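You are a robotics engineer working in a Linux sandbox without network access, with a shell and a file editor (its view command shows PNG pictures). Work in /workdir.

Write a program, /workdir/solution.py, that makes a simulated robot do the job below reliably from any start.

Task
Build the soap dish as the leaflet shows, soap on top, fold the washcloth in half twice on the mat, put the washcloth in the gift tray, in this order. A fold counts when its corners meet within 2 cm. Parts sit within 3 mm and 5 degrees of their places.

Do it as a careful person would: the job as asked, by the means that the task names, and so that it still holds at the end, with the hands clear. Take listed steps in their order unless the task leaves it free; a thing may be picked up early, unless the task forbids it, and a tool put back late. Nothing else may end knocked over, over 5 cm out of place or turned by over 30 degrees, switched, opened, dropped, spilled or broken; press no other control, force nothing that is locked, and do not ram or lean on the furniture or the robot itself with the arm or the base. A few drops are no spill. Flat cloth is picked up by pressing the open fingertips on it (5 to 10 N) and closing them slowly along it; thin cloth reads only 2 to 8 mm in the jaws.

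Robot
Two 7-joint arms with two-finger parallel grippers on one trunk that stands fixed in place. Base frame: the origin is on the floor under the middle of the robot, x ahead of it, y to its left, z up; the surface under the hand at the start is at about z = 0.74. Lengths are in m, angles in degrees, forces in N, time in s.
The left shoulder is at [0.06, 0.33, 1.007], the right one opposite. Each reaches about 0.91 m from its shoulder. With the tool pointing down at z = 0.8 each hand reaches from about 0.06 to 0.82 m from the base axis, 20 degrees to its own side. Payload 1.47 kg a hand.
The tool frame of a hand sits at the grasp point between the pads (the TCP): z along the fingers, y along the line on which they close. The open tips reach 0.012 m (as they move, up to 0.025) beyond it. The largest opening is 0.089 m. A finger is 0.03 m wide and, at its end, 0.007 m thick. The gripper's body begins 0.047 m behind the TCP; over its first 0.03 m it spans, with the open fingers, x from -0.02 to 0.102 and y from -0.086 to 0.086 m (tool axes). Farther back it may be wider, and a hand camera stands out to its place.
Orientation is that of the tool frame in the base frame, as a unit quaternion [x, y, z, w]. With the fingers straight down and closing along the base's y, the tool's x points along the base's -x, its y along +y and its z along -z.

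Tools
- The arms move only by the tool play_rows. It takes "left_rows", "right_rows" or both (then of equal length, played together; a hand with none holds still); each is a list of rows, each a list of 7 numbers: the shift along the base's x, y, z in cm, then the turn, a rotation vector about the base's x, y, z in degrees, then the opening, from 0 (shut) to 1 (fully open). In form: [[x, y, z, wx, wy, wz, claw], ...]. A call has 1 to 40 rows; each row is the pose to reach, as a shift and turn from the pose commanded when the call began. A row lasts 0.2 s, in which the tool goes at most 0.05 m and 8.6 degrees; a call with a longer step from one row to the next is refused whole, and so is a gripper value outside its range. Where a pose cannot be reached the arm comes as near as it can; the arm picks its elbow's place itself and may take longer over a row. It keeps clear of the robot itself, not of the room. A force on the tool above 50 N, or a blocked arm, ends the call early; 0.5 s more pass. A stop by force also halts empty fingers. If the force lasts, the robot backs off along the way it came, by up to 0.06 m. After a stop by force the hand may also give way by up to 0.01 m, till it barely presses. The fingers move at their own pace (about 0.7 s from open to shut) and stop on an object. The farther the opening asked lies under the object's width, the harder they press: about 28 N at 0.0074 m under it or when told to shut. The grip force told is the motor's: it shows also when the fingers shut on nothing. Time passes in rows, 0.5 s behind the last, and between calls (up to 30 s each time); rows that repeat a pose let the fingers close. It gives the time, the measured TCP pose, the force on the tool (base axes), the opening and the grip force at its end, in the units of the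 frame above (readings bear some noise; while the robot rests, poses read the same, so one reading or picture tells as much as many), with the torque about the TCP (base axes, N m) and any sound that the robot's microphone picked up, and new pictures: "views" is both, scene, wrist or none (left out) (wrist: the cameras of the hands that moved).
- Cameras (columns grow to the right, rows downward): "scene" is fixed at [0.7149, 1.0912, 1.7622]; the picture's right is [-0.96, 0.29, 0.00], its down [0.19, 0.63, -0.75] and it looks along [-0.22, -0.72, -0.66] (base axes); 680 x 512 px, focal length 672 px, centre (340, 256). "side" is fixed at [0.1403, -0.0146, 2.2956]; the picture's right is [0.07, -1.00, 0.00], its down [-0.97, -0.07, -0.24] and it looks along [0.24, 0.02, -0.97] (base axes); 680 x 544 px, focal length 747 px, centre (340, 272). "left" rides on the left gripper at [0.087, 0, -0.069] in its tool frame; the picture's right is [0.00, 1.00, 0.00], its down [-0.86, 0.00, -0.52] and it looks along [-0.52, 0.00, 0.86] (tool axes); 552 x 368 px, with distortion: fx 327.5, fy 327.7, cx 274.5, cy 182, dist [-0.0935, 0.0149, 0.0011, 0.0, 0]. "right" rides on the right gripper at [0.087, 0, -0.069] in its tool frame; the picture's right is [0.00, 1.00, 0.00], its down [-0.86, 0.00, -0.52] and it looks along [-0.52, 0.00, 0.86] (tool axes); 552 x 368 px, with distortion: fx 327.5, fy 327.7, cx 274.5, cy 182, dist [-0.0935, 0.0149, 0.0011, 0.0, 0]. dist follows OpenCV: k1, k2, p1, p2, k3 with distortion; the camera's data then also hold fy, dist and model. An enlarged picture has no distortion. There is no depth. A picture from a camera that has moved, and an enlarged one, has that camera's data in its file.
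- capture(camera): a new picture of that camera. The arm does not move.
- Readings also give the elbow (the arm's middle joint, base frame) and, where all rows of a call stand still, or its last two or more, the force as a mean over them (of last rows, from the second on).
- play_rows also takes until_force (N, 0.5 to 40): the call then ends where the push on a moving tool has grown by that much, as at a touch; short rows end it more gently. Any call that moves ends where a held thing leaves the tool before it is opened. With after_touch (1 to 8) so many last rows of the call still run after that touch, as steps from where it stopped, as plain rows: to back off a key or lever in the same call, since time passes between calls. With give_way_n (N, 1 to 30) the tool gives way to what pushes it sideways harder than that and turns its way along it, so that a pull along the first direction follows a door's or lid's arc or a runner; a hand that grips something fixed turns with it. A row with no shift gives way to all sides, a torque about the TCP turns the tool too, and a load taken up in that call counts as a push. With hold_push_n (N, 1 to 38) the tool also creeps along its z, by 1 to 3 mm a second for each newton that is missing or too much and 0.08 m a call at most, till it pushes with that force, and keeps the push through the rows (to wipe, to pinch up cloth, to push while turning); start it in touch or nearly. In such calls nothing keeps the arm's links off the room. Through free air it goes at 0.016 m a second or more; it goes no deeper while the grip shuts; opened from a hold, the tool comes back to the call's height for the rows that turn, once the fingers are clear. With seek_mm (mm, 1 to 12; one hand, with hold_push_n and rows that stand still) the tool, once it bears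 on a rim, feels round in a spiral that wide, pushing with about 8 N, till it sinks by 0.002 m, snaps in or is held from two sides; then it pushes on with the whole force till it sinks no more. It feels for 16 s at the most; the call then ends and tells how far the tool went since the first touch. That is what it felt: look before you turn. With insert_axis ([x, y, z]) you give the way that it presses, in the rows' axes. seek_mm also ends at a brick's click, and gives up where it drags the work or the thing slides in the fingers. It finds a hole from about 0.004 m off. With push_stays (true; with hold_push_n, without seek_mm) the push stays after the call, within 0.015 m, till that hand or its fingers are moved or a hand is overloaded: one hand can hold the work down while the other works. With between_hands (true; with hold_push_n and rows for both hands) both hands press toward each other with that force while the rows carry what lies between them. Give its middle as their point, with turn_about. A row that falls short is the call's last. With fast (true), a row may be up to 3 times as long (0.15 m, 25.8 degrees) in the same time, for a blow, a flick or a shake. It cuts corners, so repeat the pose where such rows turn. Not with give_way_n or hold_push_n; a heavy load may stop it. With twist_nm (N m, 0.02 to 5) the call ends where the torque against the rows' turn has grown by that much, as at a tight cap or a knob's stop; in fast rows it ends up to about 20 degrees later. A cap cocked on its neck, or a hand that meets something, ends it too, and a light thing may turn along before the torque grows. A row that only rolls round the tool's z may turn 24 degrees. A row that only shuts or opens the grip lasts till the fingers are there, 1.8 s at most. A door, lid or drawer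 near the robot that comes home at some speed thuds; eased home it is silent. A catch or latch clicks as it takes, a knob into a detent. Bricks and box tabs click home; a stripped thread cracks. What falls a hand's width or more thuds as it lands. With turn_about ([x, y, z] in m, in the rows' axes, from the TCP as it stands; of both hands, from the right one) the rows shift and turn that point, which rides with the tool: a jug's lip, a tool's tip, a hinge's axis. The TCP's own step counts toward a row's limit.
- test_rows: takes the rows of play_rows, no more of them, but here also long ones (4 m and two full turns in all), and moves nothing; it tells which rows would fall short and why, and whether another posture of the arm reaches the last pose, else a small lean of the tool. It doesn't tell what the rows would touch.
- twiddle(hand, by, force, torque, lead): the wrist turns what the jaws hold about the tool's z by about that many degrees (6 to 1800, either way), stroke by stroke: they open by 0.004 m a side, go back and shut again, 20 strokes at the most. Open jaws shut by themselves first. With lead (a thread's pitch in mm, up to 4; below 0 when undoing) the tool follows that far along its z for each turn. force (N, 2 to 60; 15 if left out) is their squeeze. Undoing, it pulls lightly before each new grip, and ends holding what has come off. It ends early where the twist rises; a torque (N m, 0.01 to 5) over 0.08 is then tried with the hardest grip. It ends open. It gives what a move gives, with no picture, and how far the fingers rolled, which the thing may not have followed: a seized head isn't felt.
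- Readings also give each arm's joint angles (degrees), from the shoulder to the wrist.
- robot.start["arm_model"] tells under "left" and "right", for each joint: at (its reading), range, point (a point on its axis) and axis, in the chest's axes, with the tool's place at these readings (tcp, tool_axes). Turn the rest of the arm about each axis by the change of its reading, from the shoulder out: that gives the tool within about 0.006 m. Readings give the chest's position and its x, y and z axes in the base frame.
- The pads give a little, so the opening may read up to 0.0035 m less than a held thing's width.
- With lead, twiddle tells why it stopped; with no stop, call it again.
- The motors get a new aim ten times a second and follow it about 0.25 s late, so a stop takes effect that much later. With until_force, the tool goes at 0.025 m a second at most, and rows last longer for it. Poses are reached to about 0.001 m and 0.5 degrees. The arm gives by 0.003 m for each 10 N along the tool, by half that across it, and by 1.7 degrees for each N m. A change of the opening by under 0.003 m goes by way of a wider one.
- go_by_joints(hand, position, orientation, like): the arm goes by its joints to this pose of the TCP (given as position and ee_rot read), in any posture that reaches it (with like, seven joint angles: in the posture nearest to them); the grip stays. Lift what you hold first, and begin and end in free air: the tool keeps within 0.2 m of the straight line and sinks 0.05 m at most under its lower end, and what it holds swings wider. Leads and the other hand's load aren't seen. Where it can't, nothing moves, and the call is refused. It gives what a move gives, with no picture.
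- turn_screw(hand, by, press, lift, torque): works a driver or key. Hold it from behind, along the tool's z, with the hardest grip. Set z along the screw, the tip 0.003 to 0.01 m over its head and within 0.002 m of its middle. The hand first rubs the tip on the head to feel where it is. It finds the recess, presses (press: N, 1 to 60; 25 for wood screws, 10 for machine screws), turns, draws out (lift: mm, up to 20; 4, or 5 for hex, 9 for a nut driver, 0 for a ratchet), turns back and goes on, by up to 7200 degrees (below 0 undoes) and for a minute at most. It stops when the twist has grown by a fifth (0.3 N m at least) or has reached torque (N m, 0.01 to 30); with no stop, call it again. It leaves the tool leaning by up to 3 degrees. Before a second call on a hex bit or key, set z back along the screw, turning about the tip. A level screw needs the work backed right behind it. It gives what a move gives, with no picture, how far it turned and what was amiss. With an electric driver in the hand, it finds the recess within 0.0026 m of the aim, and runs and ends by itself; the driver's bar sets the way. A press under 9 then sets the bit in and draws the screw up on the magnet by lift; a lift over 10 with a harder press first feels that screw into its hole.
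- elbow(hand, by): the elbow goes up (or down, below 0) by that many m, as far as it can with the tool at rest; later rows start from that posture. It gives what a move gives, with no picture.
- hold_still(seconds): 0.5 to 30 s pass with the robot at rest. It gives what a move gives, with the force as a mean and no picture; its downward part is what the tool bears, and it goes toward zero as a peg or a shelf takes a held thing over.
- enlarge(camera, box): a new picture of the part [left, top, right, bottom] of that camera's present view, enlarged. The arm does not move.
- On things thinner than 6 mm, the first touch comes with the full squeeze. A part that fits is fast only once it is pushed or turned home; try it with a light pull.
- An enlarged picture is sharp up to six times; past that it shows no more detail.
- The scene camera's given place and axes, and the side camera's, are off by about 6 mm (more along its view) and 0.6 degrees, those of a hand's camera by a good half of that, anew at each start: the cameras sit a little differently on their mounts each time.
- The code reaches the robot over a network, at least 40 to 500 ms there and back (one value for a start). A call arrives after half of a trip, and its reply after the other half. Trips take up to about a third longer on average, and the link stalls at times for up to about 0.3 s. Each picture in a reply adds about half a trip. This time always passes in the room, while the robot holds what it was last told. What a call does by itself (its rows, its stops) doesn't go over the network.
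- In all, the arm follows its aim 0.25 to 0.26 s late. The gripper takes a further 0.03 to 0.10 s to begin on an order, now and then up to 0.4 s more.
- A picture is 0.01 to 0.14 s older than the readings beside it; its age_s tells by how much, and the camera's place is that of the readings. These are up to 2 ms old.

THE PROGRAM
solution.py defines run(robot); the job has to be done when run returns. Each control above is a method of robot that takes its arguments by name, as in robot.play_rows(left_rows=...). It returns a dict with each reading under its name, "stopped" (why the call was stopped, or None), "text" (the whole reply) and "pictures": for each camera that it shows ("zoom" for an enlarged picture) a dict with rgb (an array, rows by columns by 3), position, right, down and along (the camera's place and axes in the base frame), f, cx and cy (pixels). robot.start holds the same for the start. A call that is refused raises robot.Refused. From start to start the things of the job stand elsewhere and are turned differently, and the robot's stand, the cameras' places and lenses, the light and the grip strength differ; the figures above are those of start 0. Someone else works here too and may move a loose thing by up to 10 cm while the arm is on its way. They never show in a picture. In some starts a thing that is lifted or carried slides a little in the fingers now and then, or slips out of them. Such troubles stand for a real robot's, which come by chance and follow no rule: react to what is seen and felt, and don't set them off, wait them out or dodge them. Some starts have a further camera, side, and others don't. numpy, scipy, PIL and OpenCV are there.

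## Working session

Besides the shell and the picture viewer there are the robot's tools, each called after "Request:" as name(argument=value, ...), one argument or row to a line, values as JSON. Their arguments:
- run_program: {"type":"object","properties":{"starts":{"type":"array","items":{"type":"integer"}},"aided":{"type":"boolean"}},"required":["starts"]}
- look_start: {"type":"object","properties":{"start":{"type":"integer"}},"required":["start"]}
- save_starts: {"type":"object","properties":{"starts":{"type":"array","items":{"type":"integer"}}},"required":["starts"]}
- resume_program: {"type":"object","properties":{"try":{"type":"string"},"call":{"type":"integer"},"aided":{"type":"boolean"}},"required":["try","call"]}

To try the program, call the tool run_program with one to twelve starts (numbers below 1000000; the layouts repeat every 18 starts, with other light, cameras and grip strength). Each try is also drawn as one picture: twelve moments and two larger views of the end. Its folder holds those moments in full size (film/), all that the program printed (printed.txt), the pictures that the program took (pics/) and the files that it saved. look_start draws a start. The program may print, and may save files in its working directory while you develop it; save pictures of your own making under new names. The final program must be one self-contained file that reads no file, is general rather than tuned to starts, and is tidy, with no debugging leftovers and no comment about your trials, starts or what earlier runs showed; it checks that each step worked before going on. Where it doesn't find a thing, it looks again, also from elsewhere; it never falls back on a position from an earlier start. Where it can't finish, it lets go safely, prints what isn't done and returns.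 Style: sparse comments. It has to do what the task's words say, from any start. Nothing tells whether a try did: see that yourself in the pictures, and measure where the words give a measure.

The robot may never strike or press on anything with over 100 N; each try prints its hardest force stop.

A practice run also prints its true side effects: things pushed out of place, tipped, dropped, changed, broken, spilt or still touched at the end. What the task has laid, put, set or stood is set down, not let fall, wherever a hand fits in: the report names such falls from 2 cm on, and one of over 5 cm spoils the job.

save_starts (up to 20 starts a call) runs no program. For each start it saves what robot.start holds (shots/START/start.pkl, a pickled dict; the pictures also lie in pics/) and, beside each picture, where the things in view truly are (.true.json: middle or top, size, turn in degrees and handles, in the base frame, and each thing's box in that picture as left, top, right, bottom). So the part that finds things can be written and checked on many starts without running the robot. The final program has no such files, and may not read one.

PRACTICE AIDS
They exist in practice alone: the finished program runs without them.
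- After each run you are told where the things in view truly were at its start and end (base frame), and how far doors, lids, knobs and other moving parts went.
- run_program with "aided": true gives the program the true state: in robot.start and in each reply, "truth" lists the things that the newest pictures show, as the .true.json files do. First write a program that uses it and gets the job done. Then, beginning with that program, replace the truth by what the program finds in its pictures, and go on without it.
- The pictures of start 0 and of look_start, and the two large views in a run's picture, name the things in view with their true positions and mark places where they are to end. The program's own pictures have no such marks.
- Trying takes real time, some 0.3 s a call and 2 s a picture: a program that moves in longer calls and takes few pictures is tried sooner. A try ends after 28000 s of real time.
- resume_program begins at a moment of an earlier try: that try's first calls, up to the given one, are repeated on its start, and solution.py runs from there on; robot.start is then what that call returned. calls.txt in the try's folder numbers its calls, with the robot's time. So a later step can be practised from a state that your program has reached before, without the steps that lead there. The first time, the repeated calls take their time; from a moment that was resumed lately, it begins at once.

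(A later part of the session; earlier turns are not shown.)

```bash
cd /workdir && cat src/50_dish.py
```

```text
# ---------------------------------------------------------------- the soap dish

CARRY_Z = 0.781
MAX_TROUBLES = 4
PITCHES = (0, -8, 8, -16, 16, -22, 22, -30, -38)
SLAT_GRIP, TIPPED_GRIP, SOAP_GRIP = 0.0085, 0.007, 0.02


def grip_pose(spot, yaw, pitch, depth, width=None):
    """Fingertips that deep under the spot, pitched in their own plane."""
    pose = Pose(spot.p - UP * (depth - 0.011 * abs(math.sin(math.radians(pitch)))), yaw, tuple(heading(yaw) * pitch), width)
    return pose.shifted(-0.025 * pose.axes[:, 2])


def held_ends(size):
    """The edges of a held box that the hand's camera sees: near top, near foot, far top."""
    edges = rim(rectangle(grown(size, -0.0003)), -0.0003, 0.001)
    near, far = (edges[(edges[:, 3] * side > 0.5) & (np.abs(edges[:, 1]) < size[1] / 2 - 0.002)] for side in (-1, 1))
    return near, near * [1, 1, 1, -1, 1, 1] - [0, 0, size[2] - 0.0006, 0, 0, 0], far


@dataclass
class Load:
    """A box in the fingers: the middle of its top face and its axes, in the tool's frame."""
    size: tuple
    p: np.ndarray
    axes: np.ndarray

    @staticmethod
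    def taken(size, spot, pose):
        p = (spot.p - pose.p) @ pose.axes
        return Load(size, p * [1, 0, 1], pose.axes.T @ Spot(spot.p, pose.yaw).frame[1])

    def frame(self, pose):
        return pose.p + pose.axes @ self.p, pose.axes @ self.axes

    def spot(self, pose):
        p, axes = self.frame(pose)
        return Spot(p, bearing(axes[:, 0]))

    def pose_at(self, spot, roll=0):
        axes = spot.frame[1] @ Rotation.from_euler("x", roll, degrees=True).as_matrix() @ self.axes.T
        return Pose.of(spot.p - axes @ self.p, Rotation.from_matrix(axes))

    def slid(self, x=0.0, y=0.0, z=0.0, pitch=0.0):
        return Load(self.size, self.p + self.axes @ [x, y, z], self.axes @ Rotation.from_euler("y", pitch, degrees=True).as_matrix())

    def seen(self, view, pose, xs, zs, pitches, ends=3):
        """The likeliest of these slides in the fingers, going by the box's ends in the picture."""
        slides = np.array(list(itertools.product(xs, zs, pitches)))
        merit = -0.06 * np.linalg.norm(slides / [0.001, 0.001, 1.0], axis=1)
        turns = Rotation.from_euler("y", slides[:, 2:], degrees=True).as_matrix()
        origin, axes = self.frame(pose)
        for edge in held_ends(self.size)[:ends]:
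            points = origin + (np.einsum("nij,mj->nmi", turns, edge[:, :3]) + slides[:, None, [0, 0, 1]] * [1, 0, 1]) @ axes.T
            pixels = view.project(points)
            below, above = (view.sample(view.log, pixels + [0, step]) for step in (1, -1))
            merit += np.sqrt(np.minimum(np.linalg.norm(np.median(below - above, axis=1), axis=-1) / 0.3, 2))
        x, z, pitch = slides[merit.argmax()]
        note("held", ends, round(x * 1000, 1), round(z * 1000, 1), pitch, round(merit.max(), 2), "prior", self.p * 1000)  # DEV
        return self.slid(x, 0, z, pitch), merit.max()

    def as_taken(self, view, pose):
        load, merit = self.seen(view, pose, np.linspace(-0.005, 0.005, 41), (0, 0.001, 0.002, 0.003), range(-5, 6))
        return load if merit > 2.2 else None

    def sunk(self, view, pose):
        return self.seen(view, pose, (0,), (0, -0.003, -0.0045, -0.006, -0.0075), (0,), ends=2)[0]


class DishBuilder(Workplace):
    def __init__(self, robot):
        super().__init__(robot)
        self.dish = None
        self.filled = set()
        self.covered = self.doubtful = False
        self.held = {}
        self.slats = []
        self.cloth_points = np.zeros((0, 2))

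    def pocket(self, k):
        return Spot(self.dish.point(POCKETS[k], 0, SLAT[2] - POCKET_DEPTH), self.dish.yaw + 90)

    def soap_place(self):
        return Spot(self.dish.point(0, 0, SLAT[2] - POCKET_DEPTH + SOAP[2]), self.dish.yaw)

    def floor_under(self, xy):
        if self.tray.outside(xy, TRAY) < 0:
            return self.dish.p[2] - DISH[2]
        return float(np.interp(self.mat.outside(xy, MAT), [-0.02, 0.02], [MAT_Z, TABLE_Z]))

    def refit_dish(self, view, span=0.004, hidden_by=()):
        boxes = [(self.pocket(k), SLAT) for k in self.filled]
        tops = [rim(rectangle(SLAT[1::-1], (POCKETS[k], 0)), SLAT[2] - POCKET_DEPTH, 0.004) for k in self.filled]
        shape = in_sight(view, np.concatenate([in_sight(view, DISH_RIM, self.dish, boxes), *tops]), self.dish, hidden_by)
        dish = refine(view, shape, self.dish, span, span * 400, 1e-5)
        note("dish", dish)  # DEV
        if dish.score < (0.3 if dist(dish.p, self.dish.p) < 0.002 else 0.45):
            self.doubtful = True
            raise Failed("the dish is not where it was")
        self.dish = dish

    def slat_in(self, view, k):
        """Whether a slat lies in that pocket, as far as the picture shows."""
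        pocket = self.pocket(k)
        slat, _ = fit_spot([view], SLAT_RIM, pocket, reaches=(3, 2))
        top, *gaps = np.median(view.sample(view.log[..., 1], view.project(
            [[pocket.point(x, y) for x in np.linspace(-0.04, 0.04, 21)] for y in (0, -0.011, 0.011)])), axis=1)
        gap = min(gaps)
        off = max(dist(slat.point(x), pocket.point(x)) for x in (-0.044, 0.044))
        note("slat_in", k, round(slat.score, 2), round(off * 1000, 1), round(float(top - gap), 2))  # DEV
        return slat.score > 0.55 and off < 0.002 and top > gap + 0.12

    def inspect_dish(self):
        """Looks from both ends of the dish, so that a slat that sits too high shows."""
        seen = []
        for end in (0.08, -0.08):
            view = self.look("right", self.dish.p, 0.27, aside=end * heading(self.dish.yaw))
            self.refit_dish(view, 0.015)
            seen.append({k for k in range(len(POCKETS)) if self.slat_in(view, k)})
        self.filled = seen[0] & seen[1]

    def locate_dish(self, views=()):
        self.locate_tray(views)
        self.doubtful = False
        guess = dish_in(self.tray)
        if self.dish:
            self.dish = replace(guess, p=at(guess.p, self.dish.p[2]), yaw=self.dish.yaw + wrap(guess.yaw - self.dish.yaw, 180))
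            if not self.covered:
                self.inspect_dish()
        else:
            self.dish = self.calibrate("right", self.round_views("right", guess, 0.865), DISH_RIM, guess, 0.008, 0.022)
            if not self.dish:
                raise Failed("the dish is not in its compartment")

    def note_slats(self, view):
        """Replaces what was known of the slats and the cloth by what this view shows."""
        found = find_slats(view, self.mat, self.tray, self.mat.p, (0.3, 0.62), 0.0025)
        ends = [np.array([s.point(0.05), s.point(-0.05)]) for s in self.slats]
        self.slats = [s for s, e in zip(self.slats, ends) if not view.sees(e, 12).all()]
        for slat in found:
            same = [s for s in self.slats if s.outside(slat.p, SLAT) < 0.008]
            if all(slat.score > s.score for s in same):
                self.slats = [s for s in self.slats if all(s is not q for q in same)] + [slat]
        plan = Plan(view, self.mat.p, (0.4, 0.62), 0.755, 0.005)
        old = self.cloth_points[~view.sees(np.c_[self.cloth_points, np.full(len(self.cloth_points), plan.z)])]
        self.cloth_points = np.r_[old, plan.points[(plan.green > 0.5) & (plan.points[..., 0] > self.mat.p[0] - 0.2)][:, :2]]

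    def locate_slats(self):
        self.slats = []
        for hand, offset in (("left", (-0.02, 0.33)), ("right", (-0.02, -0.05)), ("left", (-0.08, 0.15)), ("left", (0.1, 0.42)), ("right", (0, -0.35))):
            self.note_slats(self.look(hand, self.mat.point(*offset), 0.48))
            if sum(s.score > 0.75 for s in self.slats) >= len(POCKETS) - len(self.filled):
                break
        note("slats", self.slats)  # DEV

    def grips(self, hand, spot, depth, pitch):
        poses = (grip_pose(spot, spot.yaw + flip, pitch, depth) for flip in (0, 180))
        return [p for p in poses if self.feasible(hand, p) and self.feasible(hand, p.level(CRUISE))]

    def least_pitch(self, hand, spot, depth):
        return next((abs(pitch) for pitch in PITCHES if self.grips(hand, spot, depth, pitch)), 99)

    def plan_carry(self, hand, spot, target, depth, most=99):
        """Poses to take a thing up and to set it down, with the same pitch of the hand and the least turning."""
        for pitch in (pitch for pitch in PITCHES if abs(pitch) <= most):
            pairs = list(itertools.product(self.grips(hand, spot, depth, pitch), self.grips(hand, target, depth, pitch)))
            if pairs:
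                return min(pairs, key=lambda pair: abs(wrist_turn(hand, pair[0]) - wrist_turn(hand, pair[1]))
                           + 0.3 * sum(abs(wrist_turn(hand, p) - 180) for p in pair))
        return None

    def sight(self, hand, slat, grasp, depth):
        """Hovers over a slat until it lies where the hand expects it; gives its place, the grasp and the view."""
        pitch = float(np.dot(grasp.lean, heading(grasp.yaw)))
        for _ in range(4):
            view = self.look_from(hand, grasp.raised(0.065, width=0.07))
            found = self.find_slat(view, slat)
            note("sight", slat, found)  # DEV
            if not found:
                break
            steady = dist(found.p, slat.p) < 0.015 and abs(wrap(found.yaw - slat.yaw, 180)) < 12
            slat = found
            grasp = grip_pose(slat, grasp.yaw + wrap(slat.yaw - grasp.yaw, 180), pitch, depth)
            if not self.feasible(hand, grasp):
                break
            if steady:
                return replace(slat, yaw=grasp.yaw), grasp, view
        raise Failed("a slat is not where it was")

    def take(self, hand, spot, size, grasp, width, leeway=0.003):
        self.move(hand, grasp.raised(0.035, width=width), grasp.raised(0.02))
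        if self.lower(hand, grasp, step=0.005) and self.pose(hand).p[2] > grasp.p[2] + leeway:
            raise Failed("something is in the fingers' way")
        self.settle(hand, grasp.level(max(grasp.p[2], self.pose(hand).p[2] - 0.001)), 0.001, 2)
        self.move(hand, *[replace(self.aim[hand], width=w) for w in (size[1] + 0.008, size[1] + 0.002, size[1] - 0.004, 0, 0)], views="wrist")
        note("took", self.opening(hand))  # DEV
        if abs(self.opening(hand) - size[1] + 0.0005) > leeway:
            raise Failed("the grip missed")
        return Load.taken(size, spot, self.pose(hand))

    def holds(self, hand, load):
        self.held[hand] = load
        if self.opening(hand) < load.size[1] - 0.004:
            del self.held[hand]
            self.doubtful = self.doubtful or self.tray.outside(self.pose(hand).p, TRAY) < 0.06
            raise Failed("a part slipped out of the fingers")

    def carry(self, hand, load, goal, **options):
        """Carries the load low over the table to that pose."""
        self.raise_elbow(hand)
        now = self.aim[hand]
        way = np.linspace(now.p[:2], goal.p[:2], 30)
        over_cloth = len(self.cloth_points) and np.linalg.norm(way[:, None] - self.cloth_points, axis=-1).min() < 0.045
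        below = now.p[2] - load.frame(now)[0][2] + load.size[2]
        z = max(below + (0.803 if over_cloth else CARRY_Z), goal.p[2])
        for path, more in (([now.level(z, width=None), goal.level(z)], {"step": 0.035}), ([goal, goal], {"step": 0.01, **options})):
            reply = self.move(hand, *path, **more)
            self.holds(hand, load)
            if reply["stopped"] or not self.arrived(hand, path[-1], 0.015):
                note("carry", reply["stopped"], self.pose(hand), path[-1], self.last[hand + "_joint angles"])  # DEV
                raise Failed("the arm was held up while carrying")
        return reply

    def release(self, hand, load):
        self.held.pop(hand, None)
        self.grip({hand: load.size[1] + 0.0055}, rows=2)
        self.move(hand, self.aim[hand].raised(0.05), step=0.015)

    def set_down(self, hand, load, spot):
        goal = load.pose_at(spot)
        self.carry(hand, load, goal.raised(0.012))
        self.lower(hand, goal.raised(-0.006), 5, 0.003)
        self.release(hand, load)

    def free_spots(self):
        """Places for a slat on the mat, clear of other things, the handiest first."""
        for x, y, yaw in itertools.product((-0.11, -0.06, 0, 0.05), (0, 0.05, 0.1, -0.05, 0.13, -0.1), (90, 45, 135, 0)):
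            spot = Spot(self.mat.point(x, y, SLAT[2]), yaw, size=SLAT)
            line = np.array([spot.point(t) for t in np.linspace(-0.044, 0.044, 7)])
            if (self.tray.outside(line, TRAY).min() > 0.045 and all(s.outside(line, SLAT).min() > 0.04 for s in self.slats)
                    and (spot.outside(self.cloth_points, SLAT) > 0.04).all()):
                yield spot

    def find_slat(self, view, near):
        """The slat nearest to that place, upright or tipped on its side."""
        found = [s for s in find_slats(view, self.mat, self.tray, near.p, 0.1, 0.0015) if dist(s.p, near.p) < 0.05]
        if not found:
            return None
        rough = min(found, key=lambda s: dist(s.p, near.p) - 0.03 * s.score)
        floor = self.floor_under(rough.p)
        upright, tipped = (replace(refine(view, shape, replace(rough, p=at(rough.p, floor + size[2])), 0.007, 6, 0.0003), size=size)
                           for shape, size in ((SLAT_RIM, SLAT), (TIPPED_RIM, TIPPED_SLAT)))
        note("upright/tipped", rough, upright, tipped)  # DEV
        slat = tipped if tipped.score > upright.score + 0.05 else upright
        return slat if slat.score > 0.4 else None

    def take_slat(self, hand, slat, grasp):
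        pads = np.array([slat.point(x + slat.local(grasp.p)[0], y * slat.size[1]) for x in (-0.015, 0, 0.015) for y in (-0.5, 0.5)])
        room = min([s.outside(pads, SLAT).min() for s in self.slats] + [abs(self.tray.outside(pads, TRAY)).min()])
        load = self.take(hand, slat, slat.size, grasp, slat.size[1] + float(np.clip(room - 0.007, 0.007, 0.024)))
        load = load.as_taken(self.view(hand, self.last), self.pose(hand))
        if not load:
            raise Failed("a slat lies badly in the fingers")
        return load

    def uncover(self, hand, slat, grasp, view):
        """Draws a slat out by its bare end if the cloth is in the fingers' way; gives its new place."""
        xs = np.arange(-0.044, 0.045, 0.004)
        cloth = view.sample(view.green, view.project([[slat.point(x, y, -0.004) for x in xs] for y in np.linspace(-0.018, 0.018, 7)])) > 0.5
        if not (cloth[3].any() or cloth[:, np.abs(xs) < 0.021].any()):
            return None
        bare, way = max((0.004 * cloth.any(0)[::-way].argmax(), way) for way in (1, -1))
        note("uncover", bare, way)  # DEV
        out = at(heading(slat.yaw) * way, 0)
        load = self.take(hand, slat, slat.size, grasp.shifted(out * min(0.064 - bare, 0.048)), slat.size[1] + 0.012)
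        self.move(hand, self.aim[hand].raised(0.002), self.aim[hand].shifted(out * (0.105 - bare) + UP * 0.002), step=0.012)
        self.release(hand, load)
        return replace(slat, p=slat.p + out * (0.105 - bare))

    def stand_up(self, hand, slat, grasp):
        """Passes a tipped slat by its ends to the other hand, which is at a right angle; gives that hand's load."""
        grasp = grasp.shifted(at(heading(grasp.yaw) * -0.022, 0))
        load = self.take_slat(hand, slat, grasp)
        taker, middle = other(hand), Spot(np.array([0.5, np.clip(self.mat.p[1], -0.1, 0.05), 0.808]), 180)
        self.carry(hand, load, load.pose_at(middle))
        self.move(hand, load.pose_at(middle, SIDE[hand] * 45), step=0.02)
        self.holds(hand, load)
        top, axes = load.frame(self.pose(hand))
        centre = top - axes[:, 2] * TIPPED_SLAT[2] / 2
        axes = axes @ Rotation.from_euler("x", -SIDE[hand] * 90, degrees=True).as_matrix()
        passed = Load.taken(SLAT, Spot(np.zeros(3), 180), grip_pose(Spot(np.array([-0.023, 0, 0]), 180), 180, 0, SLAT_GRIP))
        tool = axes @ passed.axes.T
        meet = replace(Pose.of(centre + axes[:, 2] * SLAT[2] / 2 - tool @ passed.p, Rotation.from_matrix(tool)), width=0.03)
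        self.travel_all({taker: meet.shifted(-0.06 * tool[:, 2])})
        if self.lower(taker, meet):
            raise Failed("the hands met badly")
        self.settle(taker, meet, 0.0007, 2)
        self.move(taker, *[replace(self.aim[taker], width=w) for w in (0.02, 0.014, 0.008, 0, 0)])
        self.holds(taker, passed)
        self.held.pop(hand)
        self.grip({hand: 0.03}, rows=2)
        self.move(hand, self.aim[hand].shifted(-0.07 * self.aim[hand].axes[:, 2]), step=0.015)
        self.travel_all({hand: self.parking(hand)})
        self.move(taker, passed.pose_at(middle), step=0.02)
        return taker, passed

    def pass_on(self, hand, load, pocket):
        """Sets the slat down where the right hand can take it on to its pocket."""
        for spot in self.free_spots():
            if self.plan_carry("right", spot, pocket, SLAT_GRIP, self.least_pitch("right", pocket, SLAT_GRIP)):
                ways = [way for way in (spot, replace(spot, yaw=spot.yaw + 180)) if self.feasible(hand, load.pose_at(way))]
                if ways:
                    self.set_down(hand, load, min(ways, key=lambda way: abs(wrist_turn(hand, load.pose_at(way)) - 180)))
                    return spot
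        raise Failed("there is no room to pass a slat on")

    def fetch(self, slat, pocket):
        """Gets the slat into the right hand, by way of the mat where need be; gives the load and its heading."""
        for _ in range(6):
            plan = slat.size == SLAT and self.plan_carry("right", slat, pocket, SLAT_GRIP, self.least_pitch("right", pocket, SLAT_GRIP))
            depth = SLAT_GRIP if slat.size == SLAT else TIPPED_GRIP
            hand = "right" if plan else min(HANDS, key=lambda h: self.least_pitch(h, slat, depth) + dist(slat.p, SHOULDER[h]))
            grasps = plan or self.plan_carry(hand, slat, slat, depth)
            if not grasps:
                raise Failed("a slat is out of reach")
            size, (slat, grasp, view) = slat.size, self.sight(hand, slat, grasps[0], depth)
            drawn = self.uncover(hand, slat, grasp, view)
            if drawn or slat.size != size:
                slat = drawn or slat
                continue
            if plan:
                return self.take_slat(hand, slat, grasp), plan[1].yaw
            hand, load = (hand, self.take_slat(hand, slat, grasp)) if size == SLAT else self.stand_up(hand, slat, grasp)
            slat = self.pass_on(hand, load, pocket)
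        raise Failed("a slat does not get to the right hand")

    def insert(self, hand, goal):
        """Lowers the slat; where it bears on the rim, rubs it round lightly. Tells whether it is home."""
        for gap in (0.006, 0.004):
            self.close_in(hand, goal.raised(POCKET_DEPTH + gap))
        self.lower(hand, self.aim[hand].raised(-POCKET_DEPTH - 0.008), 4, 0.0015)
        note("touch", np.round((self.pose(hand).p - goal.p) * 1000, 1), self.force(hand))  # DEV
        for radius in (0.0014, 0.0026):
            if not 0.0028 < self.pose(hand).p[2] - goal.p[2] < POCKET_DEPTH + 0.005:
                break
            start, turns = self.aim[hand], np.sqrt(np.linspace(0.02, 1, 24))
            spiral = [start.shifted(at(heading(720 * t) * radius * t, 0)) for t in turns]
            self.move(hand, *spiral, start, start, hold_push_n=2.5, insert_axis=[0, 0, -1])
            note("rub", np.round((self.pose(hand).p - goal.p) * 1000, 1), self.force(hand))  # DEV
        return self.pose(hand).p[2] - goal.p[2] < 0.0042

    def seat(self, k, taken, yaw):
        hand, load = "right", taken

        def place():
            return replace(self.pocket(k), yaw=yaw + wrap(self.pocket(k).yaw - yaw, 180))

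        for _ in range(2):
            view = self.view(hand, self.carry(hand, load, load.pose_at(place()).raised(POCKET_DEPTH + 0.01), views="wrist"))
            load = taken.sunk(view, self.pose(hand))
            self.refit_dish(view, hidden_by=[(load.spot(self.pose(hand)), load.size)])
            home = self.insert(hand, load.pose_at(place()))
            self.holds(hand, load)
            if home:
                break
        else:
            self.doubtful = True
            raise Failed("a slat does not go into its pocket")
        self.release(hand, load)
        aside = at(heading(self.dish.yaw) * -0.06 * np.sign(POCKETS[k]), 0.035)
        self.filled.add(k)
        view = self.view(hand, self.move(hand, *[self.aim[hand].shifted(aside, width=0.07)] * 2, views="wrist"))
        self.refit_dish(view)
        if not self.slat_in(view, k):
            self.doubtful = True
            raise Failed("a slat does not sit in its pocket")

    def clear_stray(self):
        """Takes a slat that lies loose in the tray back to the mat."""
        hand, seated = "right", [self.pocket(k) for k in self.filled]
        stray = max((find_stray(self.look(hand, self.tray.point(x), 0.3), self.tray, seated) for x in (DISH_BAY, BIG_BAY)), key=lambda s: s.score)
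        note("stray", stray)  # DEV
        if stray.score < 0.6:
            return
        views = [self.look(hand, stray.p, 0.22, aside=aside * perp(heading(stray.yaw))) for aside in (0.04, -0.04)]
        stray = measure_stray(views, stray)
        note("stray", stray, stray.size)  # DEV
        grasps = self.plan_carry(hand, stray, stray, TIPPED_GRIP)
        if grasps:
            self.doubtful = True
            self.travel({hand: grasps[0].raised(0.065, width=0.03)})
            self.take(hand, stray, stray.size, grasps[0], stray.size[1] + 0.009, leeway=0.006)
            load = Load.taken(SLAT if self.opening(hand) < 0.0145 else TIPPED_SLAT, stray, self.pose(hand))
            self.pass_on(hand, load, self.pocket(0))

    def add_slat(self):
        missing = [k for k in range(len(POCKETS)) if k not in self.filled]
        k = max(missing, key=lambda k: self.pocket(k).p @ unit(self.dish.p - SHOULDER["left"]))
        if not self.slats:
            self.locate_slats()
            if len(self.slats) < len(missing):
                self.clear_stray()
                if self.doubtful:
                    return
        if not self.slats:
            self.doubtful = True
            raise Failed("a slat is nowhere to be seen")
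        likely = sorted(self.slats, key=lambda s: -s.score)[:len(missing)]
        slat = min(likely, key=lambda s: dist(s.p, self.dish.p) - min(s.score, 0.9) + (s.outside(self.cloth_points, SLAT) < 0.005).any())
        self.slats = [s for s in self.slats if s is not slat]
        self.seat(k, *self.fetch(slat, self.pocket(k)))

    def soap_error(self):
        """The soap on the slats, and how far it lies from its place, where 1 is too far."""
        view = self.look("right", self.dish.p, 0.24)
        soap = find_soap(view, self.dish.p, 0.11, self.soap_place().p[2])
        if not soap or self.dish.outside(soap.p, DISH) > 0:
            return None, None
        self.refit_dish(view, 0.01, [(soap, SOAP)])
        note("soap", soap, self.dish.local(soap.p) * 1000, wrap(soap.yaw - self.dish.yaw, 180))  # DEV
        return soap, max(dist(soap.p, self.dish.p) / 0.0018, abs(wrap(soap.yaw - self.dish.yaw, 180)) / 3)

    def locate_soap(self):
        for target in (self.tray.point(BIG_BAY), self.tray.p, *(self.mat.point(x, y) for y in (-0.4, -0.2, 0) for x in (-0.1, 0.1))):
            for _ in range(3):
                soap = find_soap(self.look("right", target, 0.25), target, 0.15, self.floor_under(target) + SOAP[2])
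                if not soap:
                    break
                if dist(soap.p, target) < 0.025:
                    return soap
                target = soap.p
        raise Failed("the soap is nowhere to be seen")

    def add_soap(self, soap):
        hand, plan = "right", self.plan_carry("right", soap, self.soap_place(), SOAP_GRIP)
        if not plan:
            raise Failed("the soap is out of reach")
        self.travel({hand: plan[0].raised(0.065, width=0.072)})
        load = self.take(hand, soap, SOAP, plan[0], 0.072)

        def goal():
            return load.pose_at(replace(self.soap_place(), yaw=plan[1].yaw + wrap(self.dish.yaw - plan[1].yaw, 180)))

        view = self.view(hand, self.carry(hand, load, goal().raised(0.012), views="wrist"))
        self.refit_dish(view, hidden_by=[(load.spot(self.pose(hand)), load.size)])
        for gap in (0.008, 0.006):
            self.close_in(hand, goal().raised(gap))
        self.lower(hand, self.aim[hand].raised(-0.011), 4, 0.002)
        self.held.pop(hand)
        self.grip({hand: 0.06}, rows=2)
        self.move(hand, self.aim[hand].raised(0.003, width=0.07), self.aim[hand].raised(0.06, width=0.07), step=0.02)

    def put_back(self, hand):
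        """Sets what the hand holds down in a safe place."""
        load = self.held[hand]
        if load.size == SOAP:
            self.set_down(hand, load, Spot(at(self.tray.point(BIG_BAY), self.floor_under(self.tray.p) + SOAP[2]), self.aim[hand].yaw))
        else:
            self.pass_on(hand, load, self.pocket(0))

    def let_go(self, hand):
        """Frees the hand without dropping anything, and takes it up."""
        try:
            if hand in self.held:
                self.put_back(hand)
        except Failed:
            if self.held.pop(hand, None):
                self.doubtful = True
                self.lower(hand, self.aim[hand].level(0.765), 5)
        self.grip({hand: max(self.width[hand], min(self.opening(hand) + 0.008, MAX_OPEN))})
        self.move(hand, self.aim[hand].level(max(self.aim[hand].p[2], CRUISE)))

    def build_step(self):
        """Does the next thing that the dish needs; tells whether it is finished."""
        if self.doubtful:
            self.locate_dish()
            self.slats = []
        if len(self.filled) < len(POCKETS):
            self.add_slat()
            return False
        if not self.covered:
            self.inspect_dish()
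            self.covered = len(self.filled) == len(POCKETS)
            if self.covered:
                self.add_soap(self.locate_soap())
            return False
        soap, error = self.soap_error()
        if not soap:
            self.covered = False
        elif error > 1:
            self.add_soap(soap)
        return bool(soap and error <= 1)

    def build_dish(self):
        views = self.locate_mat()
        self.calibrate_left(views["left"])
        self.locate_dish(views["left"] + views["right"])
        troubles = 0
        for _ in range(24):
            try:
                if self.build_step():
                    return
            except Failed as trouble:
                note("TROUBLE", trouble)  # DEV
                for hand in HANDS:
                    self.let_go(hand)
                self.slats, troubles = [], troubles + 1
                if troubles > MAX_TROUBLES:
                    raise
        raise Failed("the dish does not come out right")
```

```bash
cd /workdir && cat exp/dev.py exp/d1.py exp/common.py exp/e3.py exp/e5.py exp/e10.py exp/e12.py; cat w/ed.py w/lib.py w/t16.py build.py
```

```text
import time, pickle
T0=time.time(); _log=open('log.txt','a'); JOB=[None]; TRUTH={}
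def _f(x):
    if isinstance(x,Spot): return f"<{x.p[0]*1000:.1f},{x.p[1]*1000:.1f},{x.p[2]*1000:.1f} y{x.yaw:.1f} s{x.score:.2f}>"
    if isinstance(x,Pose): return f"P<{x.p[0]*1000:.1f},{x.p[1]*1000:.1f},{x.p[2]*1000:.1f} y{x.yaw:.1f} l{x.lean[0]:.1f},{x.lean[1]:.1f}>"
    if isinstance(x,(list,tuple)): return '['+' '.join(map(_f,x))+']'
    if isinstance(x,dict): return '{'+' '.join(f'{k}:{_f(v)}' for k,v in x.items())+'}'
    if isinstance(x,np.ndarray): return _f(x.tolist())
    if isinstance(x,(float,np.floating)): return f'{x:.4g}'
    return str(x)
NC=[0]
def note(*a):
    j=JOB[0]
    _log.write(f"#{NC[0]} t{j.last['time_s'] if j else 0:.0f} "+' '.join(map(_f,a))+'\n'); _log.flush()
_call=Arms.call
def _dcall(self,name,**k):
    JOB[0]=self; r=_call(self,name,**k); NC[0]+=1
    if r.get('pictures'):
        pickle.dump({k:v for k,v in r.items() if k!='pictures'}|{'mount':dict(getattr(self,'mount',{})),'cast':dict(getattr(self,'cast',{}))},open(f'r{NC[0]:03d}.pkl','wb'))
        for t in r.get('truth',[]): TRUTH[t['name']]=t
    if r.get('stopped') and 'as much as was asked' not in r['stopped']: note('STOP',r['stopped'])
    if r.get('sound') or 'thud' in r['text'] or 'heard' in r['text']: note('SOUND',[l for l in r['text'].split('\n') if 'thud' in l or 'heard' in l or 'sound' in l])
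    return r
Arms.call=_dcall
def save_state(j,name='state.pkl'):
    pickle.dump({k:(vars(v) if isinstance(v,Spot) else v) for k,v in vars(j).items() if k in('mount','cast','mat','tray','dish')},open(name,'wb'))
def load_state(j,name):
    for k,v in pickle.load(open(name,'rb')).items(): setattr(j,k,Spot(**v) if k in('mat','tray','dish') else v)
def run(robot):
    j=DishBuilder(robot)
    try:
        j.build_dish(); note('DISH DONE'); save_state(j)
    except Failed as e: note('FAILED',e)
import time, pickle, json
T0=time.time()
def truth(r,name): return [t for t in r['truth'] if t['name']==name]
def st(A,h,tag=''):
    p=A.pose(h); l=A.last
    print(f"[{time.time()-T0:5.0f}s t={l['time_s']}] {tag} {h} p={np.round(p.p,4)} yaw={p.yaw:.1f} lean={np.round(p.lean,1)} w={A.opening(h)} F={l[h+'_force']} q={l[h+'_joint angles']} stop={l['stopped']}")
def best_yaw(h,p,yaw,period=180):
    c=[yaw+k*period for k in range(360//period)]
    return min(c,key=lambda y:abs(wrist_turn(h,Pose(p,y))-180))
def cl(r,tag=''):
    t=truth(r,'washcloth')
    if not t: print(tag,'cloth not in view'); return
    t=t[0]; c=np.array(t['own_corners'])
    print(tag,'cloth',t['own_corners'],'open',t['lies_open'],'top',t['top_z'],'d01 d23 d02 d13 d03 d12',[round(float(np.linalg.norm(c[i]-c[j])),3) for i,j in((0,1),(2,3),(0,2),(1,3),(0,3),(1,2))])
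    return c
def zoom_at(A,cam,p,half):
    c=A.cams[cam]; d=np.asarray(p)-c['position']; z=d@c['along']
    u=c['cx']+c['f']*(d@c['right'])/z; v=c['cy']+c['f']*(d@c['down'])/z; h=c['f']*half/z
    H,W=c['shape']
    return A.robot.enlarge(camera=cam,box=[int(max(0,u-h*1.25)),int(max(0,v-h)),int(min(W,u+h*1.25)),int(min(H,v+h))])
def fixed_cams(A,start):
    d=pickle.load(open(f'/workdir/shots/{start%18}/start.pkl','rb'))
    A.cams={k:dict(v,shape=v['rgb'].shape[:2]) for k,v in d['pictures'].items()}
def look(A,h,target,height=0.45,turn=180,zoom=None):
    P=replace(viewing_pose(h,at(target,0.743),height,turn),width=MAX_OPEN)
    now=A.aim[h]
    r=A.move(h,*([now.level(0.87)] if now.p[2]<0.86 else []),P,P,step=0.07,turn=20,fast=True,views='wrist')
    return r,View(r['pictures'][h],width=MAX_OPEN)
def park(A,h):
    now=A.aim[h]
    A.move(h,*([now.level(0.87)] if now.p[2]<0.86 else []),Pose(np.array([.36,SIDE[h]*.5,1.0]),180+SIDE[h]*30),step=0.07,turn=20,fast=True)
def inward(view,c,r=0.025):
    pl=Plan(view,c,0.06,0.744); a,b,l=tones(cv2.blur(pl.rgb,(3,3)),[210,200,188])
    m=(a<-0.12)&pl.seen&(np.linalg.norm(pl.points[...,:2]-c[:2],axis=-1)<r)
    if m.sum()<20: return None
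    return unit(pl.points[m][:,:2].mean(0)-c[:2])
def pinch(A,spots,width=0.04,force=7,z=0.742,n=4):
    P={h:within_reach(h,Pose(at(c,z+0.025+0.006),yaw,width=width),toward=heading(yaw)) for h,(c,yaw) in spots.items()}
    A.move_all({h:[A.aim[h].level(max(0.85,A.aim[h].p[2])),p.level(0.85),p.level(0.85)] for h,p in P.items()},step=0.07,turn=20,fast=True)
    A.move_all({h:[p.raised(0.02),p] for h,p in P.items()},step=0.025)
    for h in P:
        A.move(h,P[h].raised(-0.012),step=0.004,until_force=5); st(A,h,'touch')
    A.move_all({h:[replace(A.aim[h],width=width*(1-(i+1)/n)) for i in range(n)] for h in P},hold_push_n=force)
    for h in P: st(A,h,'pinched')
_log=open('log.txt','a')
def print(*a):
    _log.write(' '.join(map(str,a))+'\n'); _log.flush()
def spread(c):
    return f"xy {max(dist(a,b) for a in c for b in c)*1000:.0f} 3d {max(np.linalg.norm(a-b) for a in c for b in c)*1000:.0f} rel {np.round((c-c.mean(0))*1000).astype(int).tolist()}"
def variant():
    L=open('/workdir/w/queue.txt').read().strip().split('\n'); open('/workdir/w/queue.txt','w').write('\n'.join(L[1:]))
    res('==',L[0]); return eval(L[0])
def res(*a):
    import os
    open('/workdir/w/results.txt','a').write(os.path.basename(os.getcwd())[:3]+' '+' '.join(map(str,a))+'\n')
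def from_tips(I,O,yaw):
    """pose with pad edges at I and O; yaw gives the camera side"""
    w=np.linalg.norm(O-I); y=unit(O-I); x=at(-heading(yaw),0); x=unit(x-y*(x@y)); z=np.cross(x,y)
    if z[2]>0: y=-y; z=-z
    return replace(Pose.of((I+O)/2-z*tip_length(w),Rotation.from_matrix(np.array([x,y,z]).T)),width=w)
def intool(A,h,c):
    P=A.pose(h); return np.round((c-P.p)@P.axes*1000).astype(int).tolist()
def jaws(A,h): return A.robot.enlarge(camera=h,box=[186,190,366,340])
def edge_path(base,out,d,yaw,roll,r1,gap=0.007,zi=0.7475):
    I=at(base-out*d,zi); zo=0.7425
    def P(r,a=None):
        a=math.degrees(math.atan2(zo-zi,max(r,0.022))) if a is None else a
        return from_tips(I,I+at(out*r*math.cos(math.radians(a)),r*math.sin(math.radians(a))),yaw)
    a1=math.degrees(math.atan2(zo-zi,0.022))
    push=[P(r) for r in np.linspace(d+gap,r1,4)]
    rest=[P(r1+(0.0005-r1)*t,a1+(roll-a1)*t) for t in (.33,.66,1)] if roll is not None else [P(r1/2),P(0.0005)]
    return push,rest
def edge_path2(base,out,d,pre,yaw,roll,r1,gap=0.007,zi=0.7475,zo=0.7425):
    def P(shift,r,a=None):
        I=at(base-out*(d+shift),zi)
        a=math.degrees(math.atan2(zo-zi,max(r,0.022))) if a is None else a
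        return from_tips(I,I+at(out*r*math.cos(math.radians(a)),r*math.sin(math.radians(a))),yaw)
    a1=math.degrees(math.atan2(zo-zi,0.022)); r0=d+pre+gap
    push=[P(s,r0) for s in np.linspace(0,pre,4 if pre else 1)]+[P(pre,r) for r in np.linspace(r0,r1,4)[1:]]
    return push,[P(pre,r1+(0.0005-r1)*t,a1+(roll-a1)*t) for t in (.25,.5,.75,1)]
def cloth_pts(v,centre,z=0.755):
    pl=Plan(v,centre,0.16,z); a,b,l=tones(cv2.blur(pl.rgb,(3,3)),[210,200,188])
    m=cv2.morphologyEx(((a<-0.12)&pl.seen).astype(np.uint8),cv2.MORPH_OPEN,np.ones((3,3)))>0
    return pl.points[m][:,:2]
def abcd(c,e):
    """along e and across, in layer order"""
    q=c[[0,3,2,1]][:,:2]-c[0,:2]
    return f"ABCD along {np.round(q@e*1000).astype(int).tolist()} across {np.round(q@perp(e)*1000).astype(int).tolist()} xy {max(dist(a,b) for a in c for b in c)*1000:.0f}"
def run(robot):
    A=Arms(robot); s=robot.start
    A.cams={k:dict(v,shape=v['rgb'].shape[:2]) for k,v in s['pictures'].items()}
    park(A,'right')
    r,v=look(A,'left',truth(s,'washcloth')[0]['centre']); c=cl(r); st(A,'left')
    d=inward(v,c[2]); print(d)
    p=c[2][:2]+d*0.015
    pinch(A,{'left':(p,best_yaw('left',p,bearing(d)))})
    y=A.aim['left'].yaw
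    r=A.move('left',A.aim['left'].raised(0.05),Pose(np.array([.47,.25,.84]),y),Pose(np.array([.47,-0.03,.80]),y+40),Pose(np.array([.47,-0.05,.775]),y+40),step=0.025)
    A.grip({'left':0.04}); st(A,'left')
    r,v=look(A,'left',[.55,.1]); c=cl(r)
    sp={}
    for h,k in(('right',2),('left',3)):
        d=inward(v,c[k]); print(d); p=c[k][:2]+d*0.015; sp[h]=(p,best_yaw(h,p,bearing(d)))
    park(A,'left')
    pinch(A,sp)
    def both(x,z,half,yc=-0.04): return {h:within_reach(h,Pose(np.array([x,yc+SIDE[h]*half,z]),180-SIDE[h]*45)) for h in HANDS}
    def path(*w): return {h:[q[h] for q in w] for h in HANDS}
    up={h:A.aim[h].raised(0.1) for h in HANDS}
    r=A.move_all(path(up,both(.55,1.09,.11)),step=0.03,views='scene'); cl(r); st(A,'left'); st(A,'right')
    for half in (.12,.125,.13,.135):
        r=A.move_all(path(both(.55,1.09,half)));r=A.call('hold_still',seconds=0.5); print(half,A.force('left'),A.force('right'),A.opening('left'),A.opening('right'))
        if A.force('right')[1]-A.force('left')[1]>3: break
    r=A.move_all(path(both(.68,1.07,half-.003)),step=0.025,views='both'); cl(r)
    r=A.move_all(path(both(.66,1.0,half-.003),both(.5,0.83,half-.003),both(.42,0.775,half-.003)),step=0.025,views='both'); cl(r)
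    A.grip({h:0.04 for h in HANDS})
    A.move_all({h:[A.aim[h].raised(0.1)] for h in HANDS})
    park(A,'right')
    r,v=look(A,'left',[.55,-.04]); c=cl(r)
def sweep(A,ends,d,drop,run=0.08,extra=0.01,zend=0.775,lean=0):
    """ends: hand -> final xy; d: direction of travel; drop: hanging length"""
    z0=0.742+0.022+drop
    prof=[(-(drop-0.03)-run-extra,z0+0.012),(-(drop-0.03)-extra,z0-0.03),(-extra,zend+0.005),(0,zend)]
    W={h:[Pose(at(e+d*s,z),A.aim[h].yaw,tuple(-d*lean*(k>=2))) for k,(s,z) in enumerate(prof)] for h,e in ends.items()}
    r=A.move_all({h:[A.aim[h].level(z0+0.012),w[0],w[0],w[0]] for h,w in W.items()},step=0.02,views='both'); cl(r,'hang')
    r=A.move_all({h:w[1:] for h,w in W.items()},step=0.015,views='wrist'); cl(r,'laid')
    A.grip({h:0.03 for h in ends})
    r=A.move_all({h:[A.aim[h].raised(0.06)] for h in ends},views='wrist'); return cl(r,'rel')
def run(robot):
    A=Arms(robot); s=robot.start
    c=cl(s)
    pl=np.array([0.551,0.075]); pr=np.array([0.542,-0.162])
    pinch(A,{'left':(pl,270),'right':(pr,90)})
    c=sweep(A,{'left':np.array([0.60,0.08]),'right':np.array([0.60,-0.16])},np.array([1.,0]),0.14)
    park(A,'right')
    r,v=look(A,'left',[.53,-.04],0.35); c=cl(r)
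    p=c[:,:2].mean(0)+np.array([0.065,0])
    pinch(A,{'left':(p,180)},width=0.05)
    c=sweep(A,{'left':np.array([p[0],-0.12])},np.array([0,-1.]),0.14)
    r,v=look(A,'left',[.53,-.04],0.3); c=cl(r)
def run(robot):
    V=variant()
    A=Arms(robot); s=robot.start
    c=cl(s); X=np.array([1.,0]); Y=np.array([0,1.])
    k=c[[1,2],:2].mean(0); goal=c[[0,3],:2].mean(0); out=-Y; h='left'
    d=V.get('d',0.023); inset=V.get('inset',0.012)
    push,rest=edge_path2(k+X*inset,out,d,V.get('pre',0),180,V.get('roll',20),V.get('r1',0.012))
    park(A,'right')
    P=push[0]
    A.move(h,A.aim[h].level(max(0.83,A.aim[h].p[2])),P.level(0.83),P.level(0.83),step=0.07,turn=20,fast=True); A.move(h,P.raised(0.012),P.raised(0.012),step=0.025)
    A.move(h,A.aim[h].raised(-0.02),step=0.004,until_force=5); st(A,h,'touch')
    off=A.aim[h].p-P.p
    r=A.move(h,*[q.shifted(off) for q in push[1:]+rest],turn=8,hold_push_n=6,views='wrist')
    c=cl(r); res('w',A.opening(h),intool(A,'left',c[[1,2]]))
    L=dist(k,goal); dirn=unit(goal-k); uend=L-V.get('short',0.012); zend=V.get('zend',0.012); lend=V.get('lean',35)
    def way(u,hh,lean,w=0):
        tip=at(k+X*inset+dirn*u,0.754+hh); P=Pose(tip,180,tuple(dirn*lean),w)
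        return P.shifted(-0.025*P.axes[:,2])
    us=np.linspace(0.03,uend,14)
    prof=[(u,min(V.get('arc',0.8)*math.sqrt(u*(L-u)),V.get('slope',0.9)*max(0,uend-V.get('drag',0)-u)+zend),np.interp(u,[0.03,0.08,0.2],[0,10,-lend])) for u in us]
    r=A.move(h,*[way(*p) for p in prof[:9]],step=0.025,views='wrist'); cl(r,'mid'); st(A,h)
    r=A.move(h,*[way(*p) for p in prof[9:]],step=0.02,views='wrist'); res('end',spread(cl(r))); st(A,h)
    r=A.move(h,way(uend,zend+0.002,-lend,0.012),way(uend+0.01,zend+0.003,-lend,0.016),way(uend+0.035,zend+0.01,-lend,0.016),way(uend+0.04,0.07,-lend/2,0.016),step=0.012); st(A,h)
    r,v=look(A,'left',[.53,.04],0.22); res('look',spread(cl(r)))
def run(robot):
    V=variant()
    A=Arms(robot); s=robot.start
    c=cl(s); X=np.array([1.,0]); Y=np.array([0,1.]); h='right'
    res('before',abcd(c,Y))
    park(A,'left')
    k=c[:,:2].mean(0); out=heading(135); d=V.get('d',0.04)
    T=np.array([0.611,-0.426]); eb=V.get('eb',120); e=heading(eb)
    if V.get('straddle'):
        yaw=135; W0=V.get('w',0.06); g=k-out*V['straddle']; d=V['straddle']
        P=Pose(at(g,0.7425+tip_length(W0)),yaw,width=W0); push=[P]; rest=[replace(P,width=W0*(1-t)) for t in np.linspace(0,1,7)[1:]]
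    else:
        yaw=225
        push,rest=edge_path2(k,out,d,0,yaw,V.get('roll',30),V.get('r1',0.028),gap=0.016,zi=0.753)
    P=push[0]
    A.move(h,A.aim[h].level(max(0.83,A.aim[h].p[2])),P.level(0.83),P.level(0.83),step=0.07,turn=20,fast=True); A.move(h,P.raised(0.025),P.raised(0.025),step=0.025)
    A.move(h,A.aim[h].raised(-0.035),step=0.004,until_force=5); st(A,h,'touch')
    off=A.aim[h].p-P.p; print(off)
    r=A.move(h,*[q.shifted(off) for q in push[1:]+rest],turn=8,hold_push_n=V.get('f',6),views='wrist')
    c=cl(r); res('w',A.opening(h),intool(A,h,c[[0,3,2,1]]))
    def way(xy,z,yaw,lean,w=0):
        P=Pose(at(xy,z),yaw,tuple(lean),w); return P.shifted(-0.025*P.axes[:,2])
    g=k-out*d; y2=yaw+eb-135; drop=0.21-d; z0=0.746+drop
    r=A.move(h,way(g-out*0.01,0.80,yaw,(0,0)),way(g-out*0.05,0.88,yaw,(0,0)),way(g-out*0.08,z0+0.04,yaw,(0,0)),step=0.025,views='both'); res('hang',spread(cl(r)))
    end=T+e*(0.106-d); lean=-e*V.get('lean',30)
    prof=[(-(drop-0.03)-0.09,z0+0.04,0),(-(drop-0.03)-0.01,z0-0.035,.5),(-0.02,0.78,1),(0,0.766,1)]
    W=[way(end+e*u,z,y2,lean*t) for u,z,t in prof]
    r=A.move(h,W[0],W[0],step=0.03,views='wrist'); cl(r)
    r=A.move(h,*W[1:],step=0.015,views='wrist'); res('laid',spread(cl(r)))
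    a=A.aim[h]
    if V.get('straddle'): r=A.move(h,replace(a,width=0.05),a.raised(0.07,width=0.05),step=0.012)
    else: r=A.move(h,a.raised(0.007,width=0.025),a.shifted(at(e*0.025,0.022),width=0.025),a.shifted(at(e*0.04,0.07),width=0.025),step=0.012); st(A,h)
    r,v=look(A,h,T,0.25); res('look',abcd(cl(r),heading(eb-45)))
def sub(p,*pairs):
    p='/workdir/src/'+p if '/' not in p else p
    s=open(p).read()
    for a,b in pairs:
        assert s.count(a)==1,(p,a,s.count(a)); s=s.replace(a,b)
    open(p,'w').write(s)
def cut(p,a,b,new):
    p='/workdir/src/'+p if '/' not in p else p
    s=open(p).read(); i=s.index(a); j=s.index(b,i) if b else len(s); open(p,'w').write(s[:i]+new+s[j:])
import glob,json,pickle,sys,os
for f in sorted(glob.glob('/workdir/src/*.py')): exec(compile(open(f).read(),f,'exec'))
note=lambda *a: None
sys.path.insert(0,'/workdir/w')
from mont import mont
def load(png):
    d=json.load(open(png[:-4]+'.json')); d['rgb']=cv2.imread(png)[...,::-1].copy(); return d
def things(s):
    th={}
    for f in sorted(glob.glob(f'/workdir/shots/{s}/pics/*.true.json')):
        for t in json.load(open(f))['things']:
            t=dict(t); t.pop('box',None); th[json.dumps(t)]=t
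    out={}
    for t in th.values(): out.setdefault(t['name'],[]).append(t)
    return out
def start(s): return pickle.load(open(f'/workdir/shots/{s}/start.pkl','rb'))
def bgr(a): return np.ascontiguousarray(a[...,::-1])
def rtruth(run):
    th={}
    for f in sorted(glob.glob(run+'/r*.pkl')):
        for t in pickle.load(open(f,'rb'))['truth']:
            t=dict(t); t.pop('box',None); th[json.dumps(t)]=t
    out={}
    for t in th.values(): out.setdefault(t['name'],[]).append(t)
    return out
def views(run,hand,mount=np.zeros(6),width=MAX_OPEN):
    P=[load(f) for f in sorted(glob.glob(f'{run}/pics/*_{hand}.png'))]; c=cast_of(P[1]['rgb'])
    return [View(p,mount,c,width) for p in P]
def draw(v,shape,frame,box=None,scale=3,col=(0,255,0),im=None):
    if im is None: im=cv2.resize(bgr(v.rgb),None,fx=scale,fy=scale,interpolation=cv2.INTER_CUBIC)
    px=(v.project(frame[0]+shape[:,:3]@frame[1].T)+.5)*scale-.5
    for p in px: cv2.circle(im,(int(p[0]*16),int(p[1]*16)),10,col,-1,cv2.LINE_AA,4)
    if box: 
        lo=np.maximum(px.min(0)-box,0).astype(int); hi=(px.max(0)+box).astype(int); return im[lo[1]:hi[1],lo[0]:hi[0]]
    return im
def sheet(ims,cols,w,out='/workdir/w/a.png',h=None):
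    h=h or int(max(i.shape[0]*w/i.shape[1] for i in ims)); cells=[]
    for i in ims:
        k=min(w/i.shape[1],h/i.shape[0]); j=cv2.resize(i,None,fx=k,fy=k,interpolation=cv2.INTER_AREA)[:h,:w]; c=np.zeros((h,w,3),np.uint8); c[:j.shape[0],:j.shape[1]]=j; cells.append(c)
    cells+=[cells[0]*0]*(-len(cells)%cols)
    cv2.imwrite(out,np.vstack([np.hstack(cells[i:i+cols]) for i in range(0,len(cells),cols)]))
def shots(run):
    """call number -> (reply, {hand: View})"""
    idx=sorted({os.path.basename(f).split('_')[0] for f in glob.glob(run+'/pics/*.png')},key=int)[1:]
    R=sorted(glob.glob(run+'/r[0-9][0-9][0-9]*.pkl'),key=lambda f:int(os.path.basename(f)[1:-4]))
    idx=idx[len(idx)-len(R):] if len(idx)>len(R) else idx
    return {int(os.path.basename(f)[1:-4]):(f,i) for f,i in zip(R,idx)}
def shot(run,n,hand=None):
    f,i=shots(run)[n]; r=pickle.load(open(f,'rb'))
    hand=hand or [h for h in HANDS if os.path.exists(f'{run}/pics/{i}_{h}.png')][0]
    p=load(f'{run}/pics/{i}_{hand}.png'); v=View(p,r['mount'][hand],r['cast'].get(hand,cast_of(p['rgb'])),r[hand+'_grip_width']); v.reply=r; v.hand=hand
    v.pose=Pose.of(r[hand+'_position'],Rotation.from_quat(r[hand+'_ee_rot']))
    return v
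def label(im,t):
    im=im.copy(); cv2.putText(im,str(t),(4,18),0,.6,(0,255,255),2); return im
exec(open('/workdir/w/lib.py').read())
ims=[]
for a in sys.argv[2:]:
    run,ns=a.split(':'); S=shots('runs/'+run)
    for n in map(int,ns.split(',')):
        n=min(S,key=lambda m:abs(m-n))
        for f in sorted(glob.glob(f'runs/{run}/pics/{S[n][1]}_*.png')): ims.append(label(cv2.imread(f),f'{run[4:]} {n}'))
sheet(ims,int(sys.argv[1]),1650//int(sys.argv[1]))
import sys,glob
parts=[open(f).read().strip('\n') for f in sorted(glob.glob('/workdir/src/*.py'))]
final='--final' in sys.argv
parts+=[open(f).read().strip('\n') for f in sys.argv[1:] if f!='--final']
src='\n\n\n'.join(parts)+'\n'
if final: src=''.join(l for l in src.splitlines(True) if '# DEV' not in l)
compile(src,'solution.py','exec')
open('/workdir/solution.py','w').write(src)
print(len(src.splitlines()),'lines')
```

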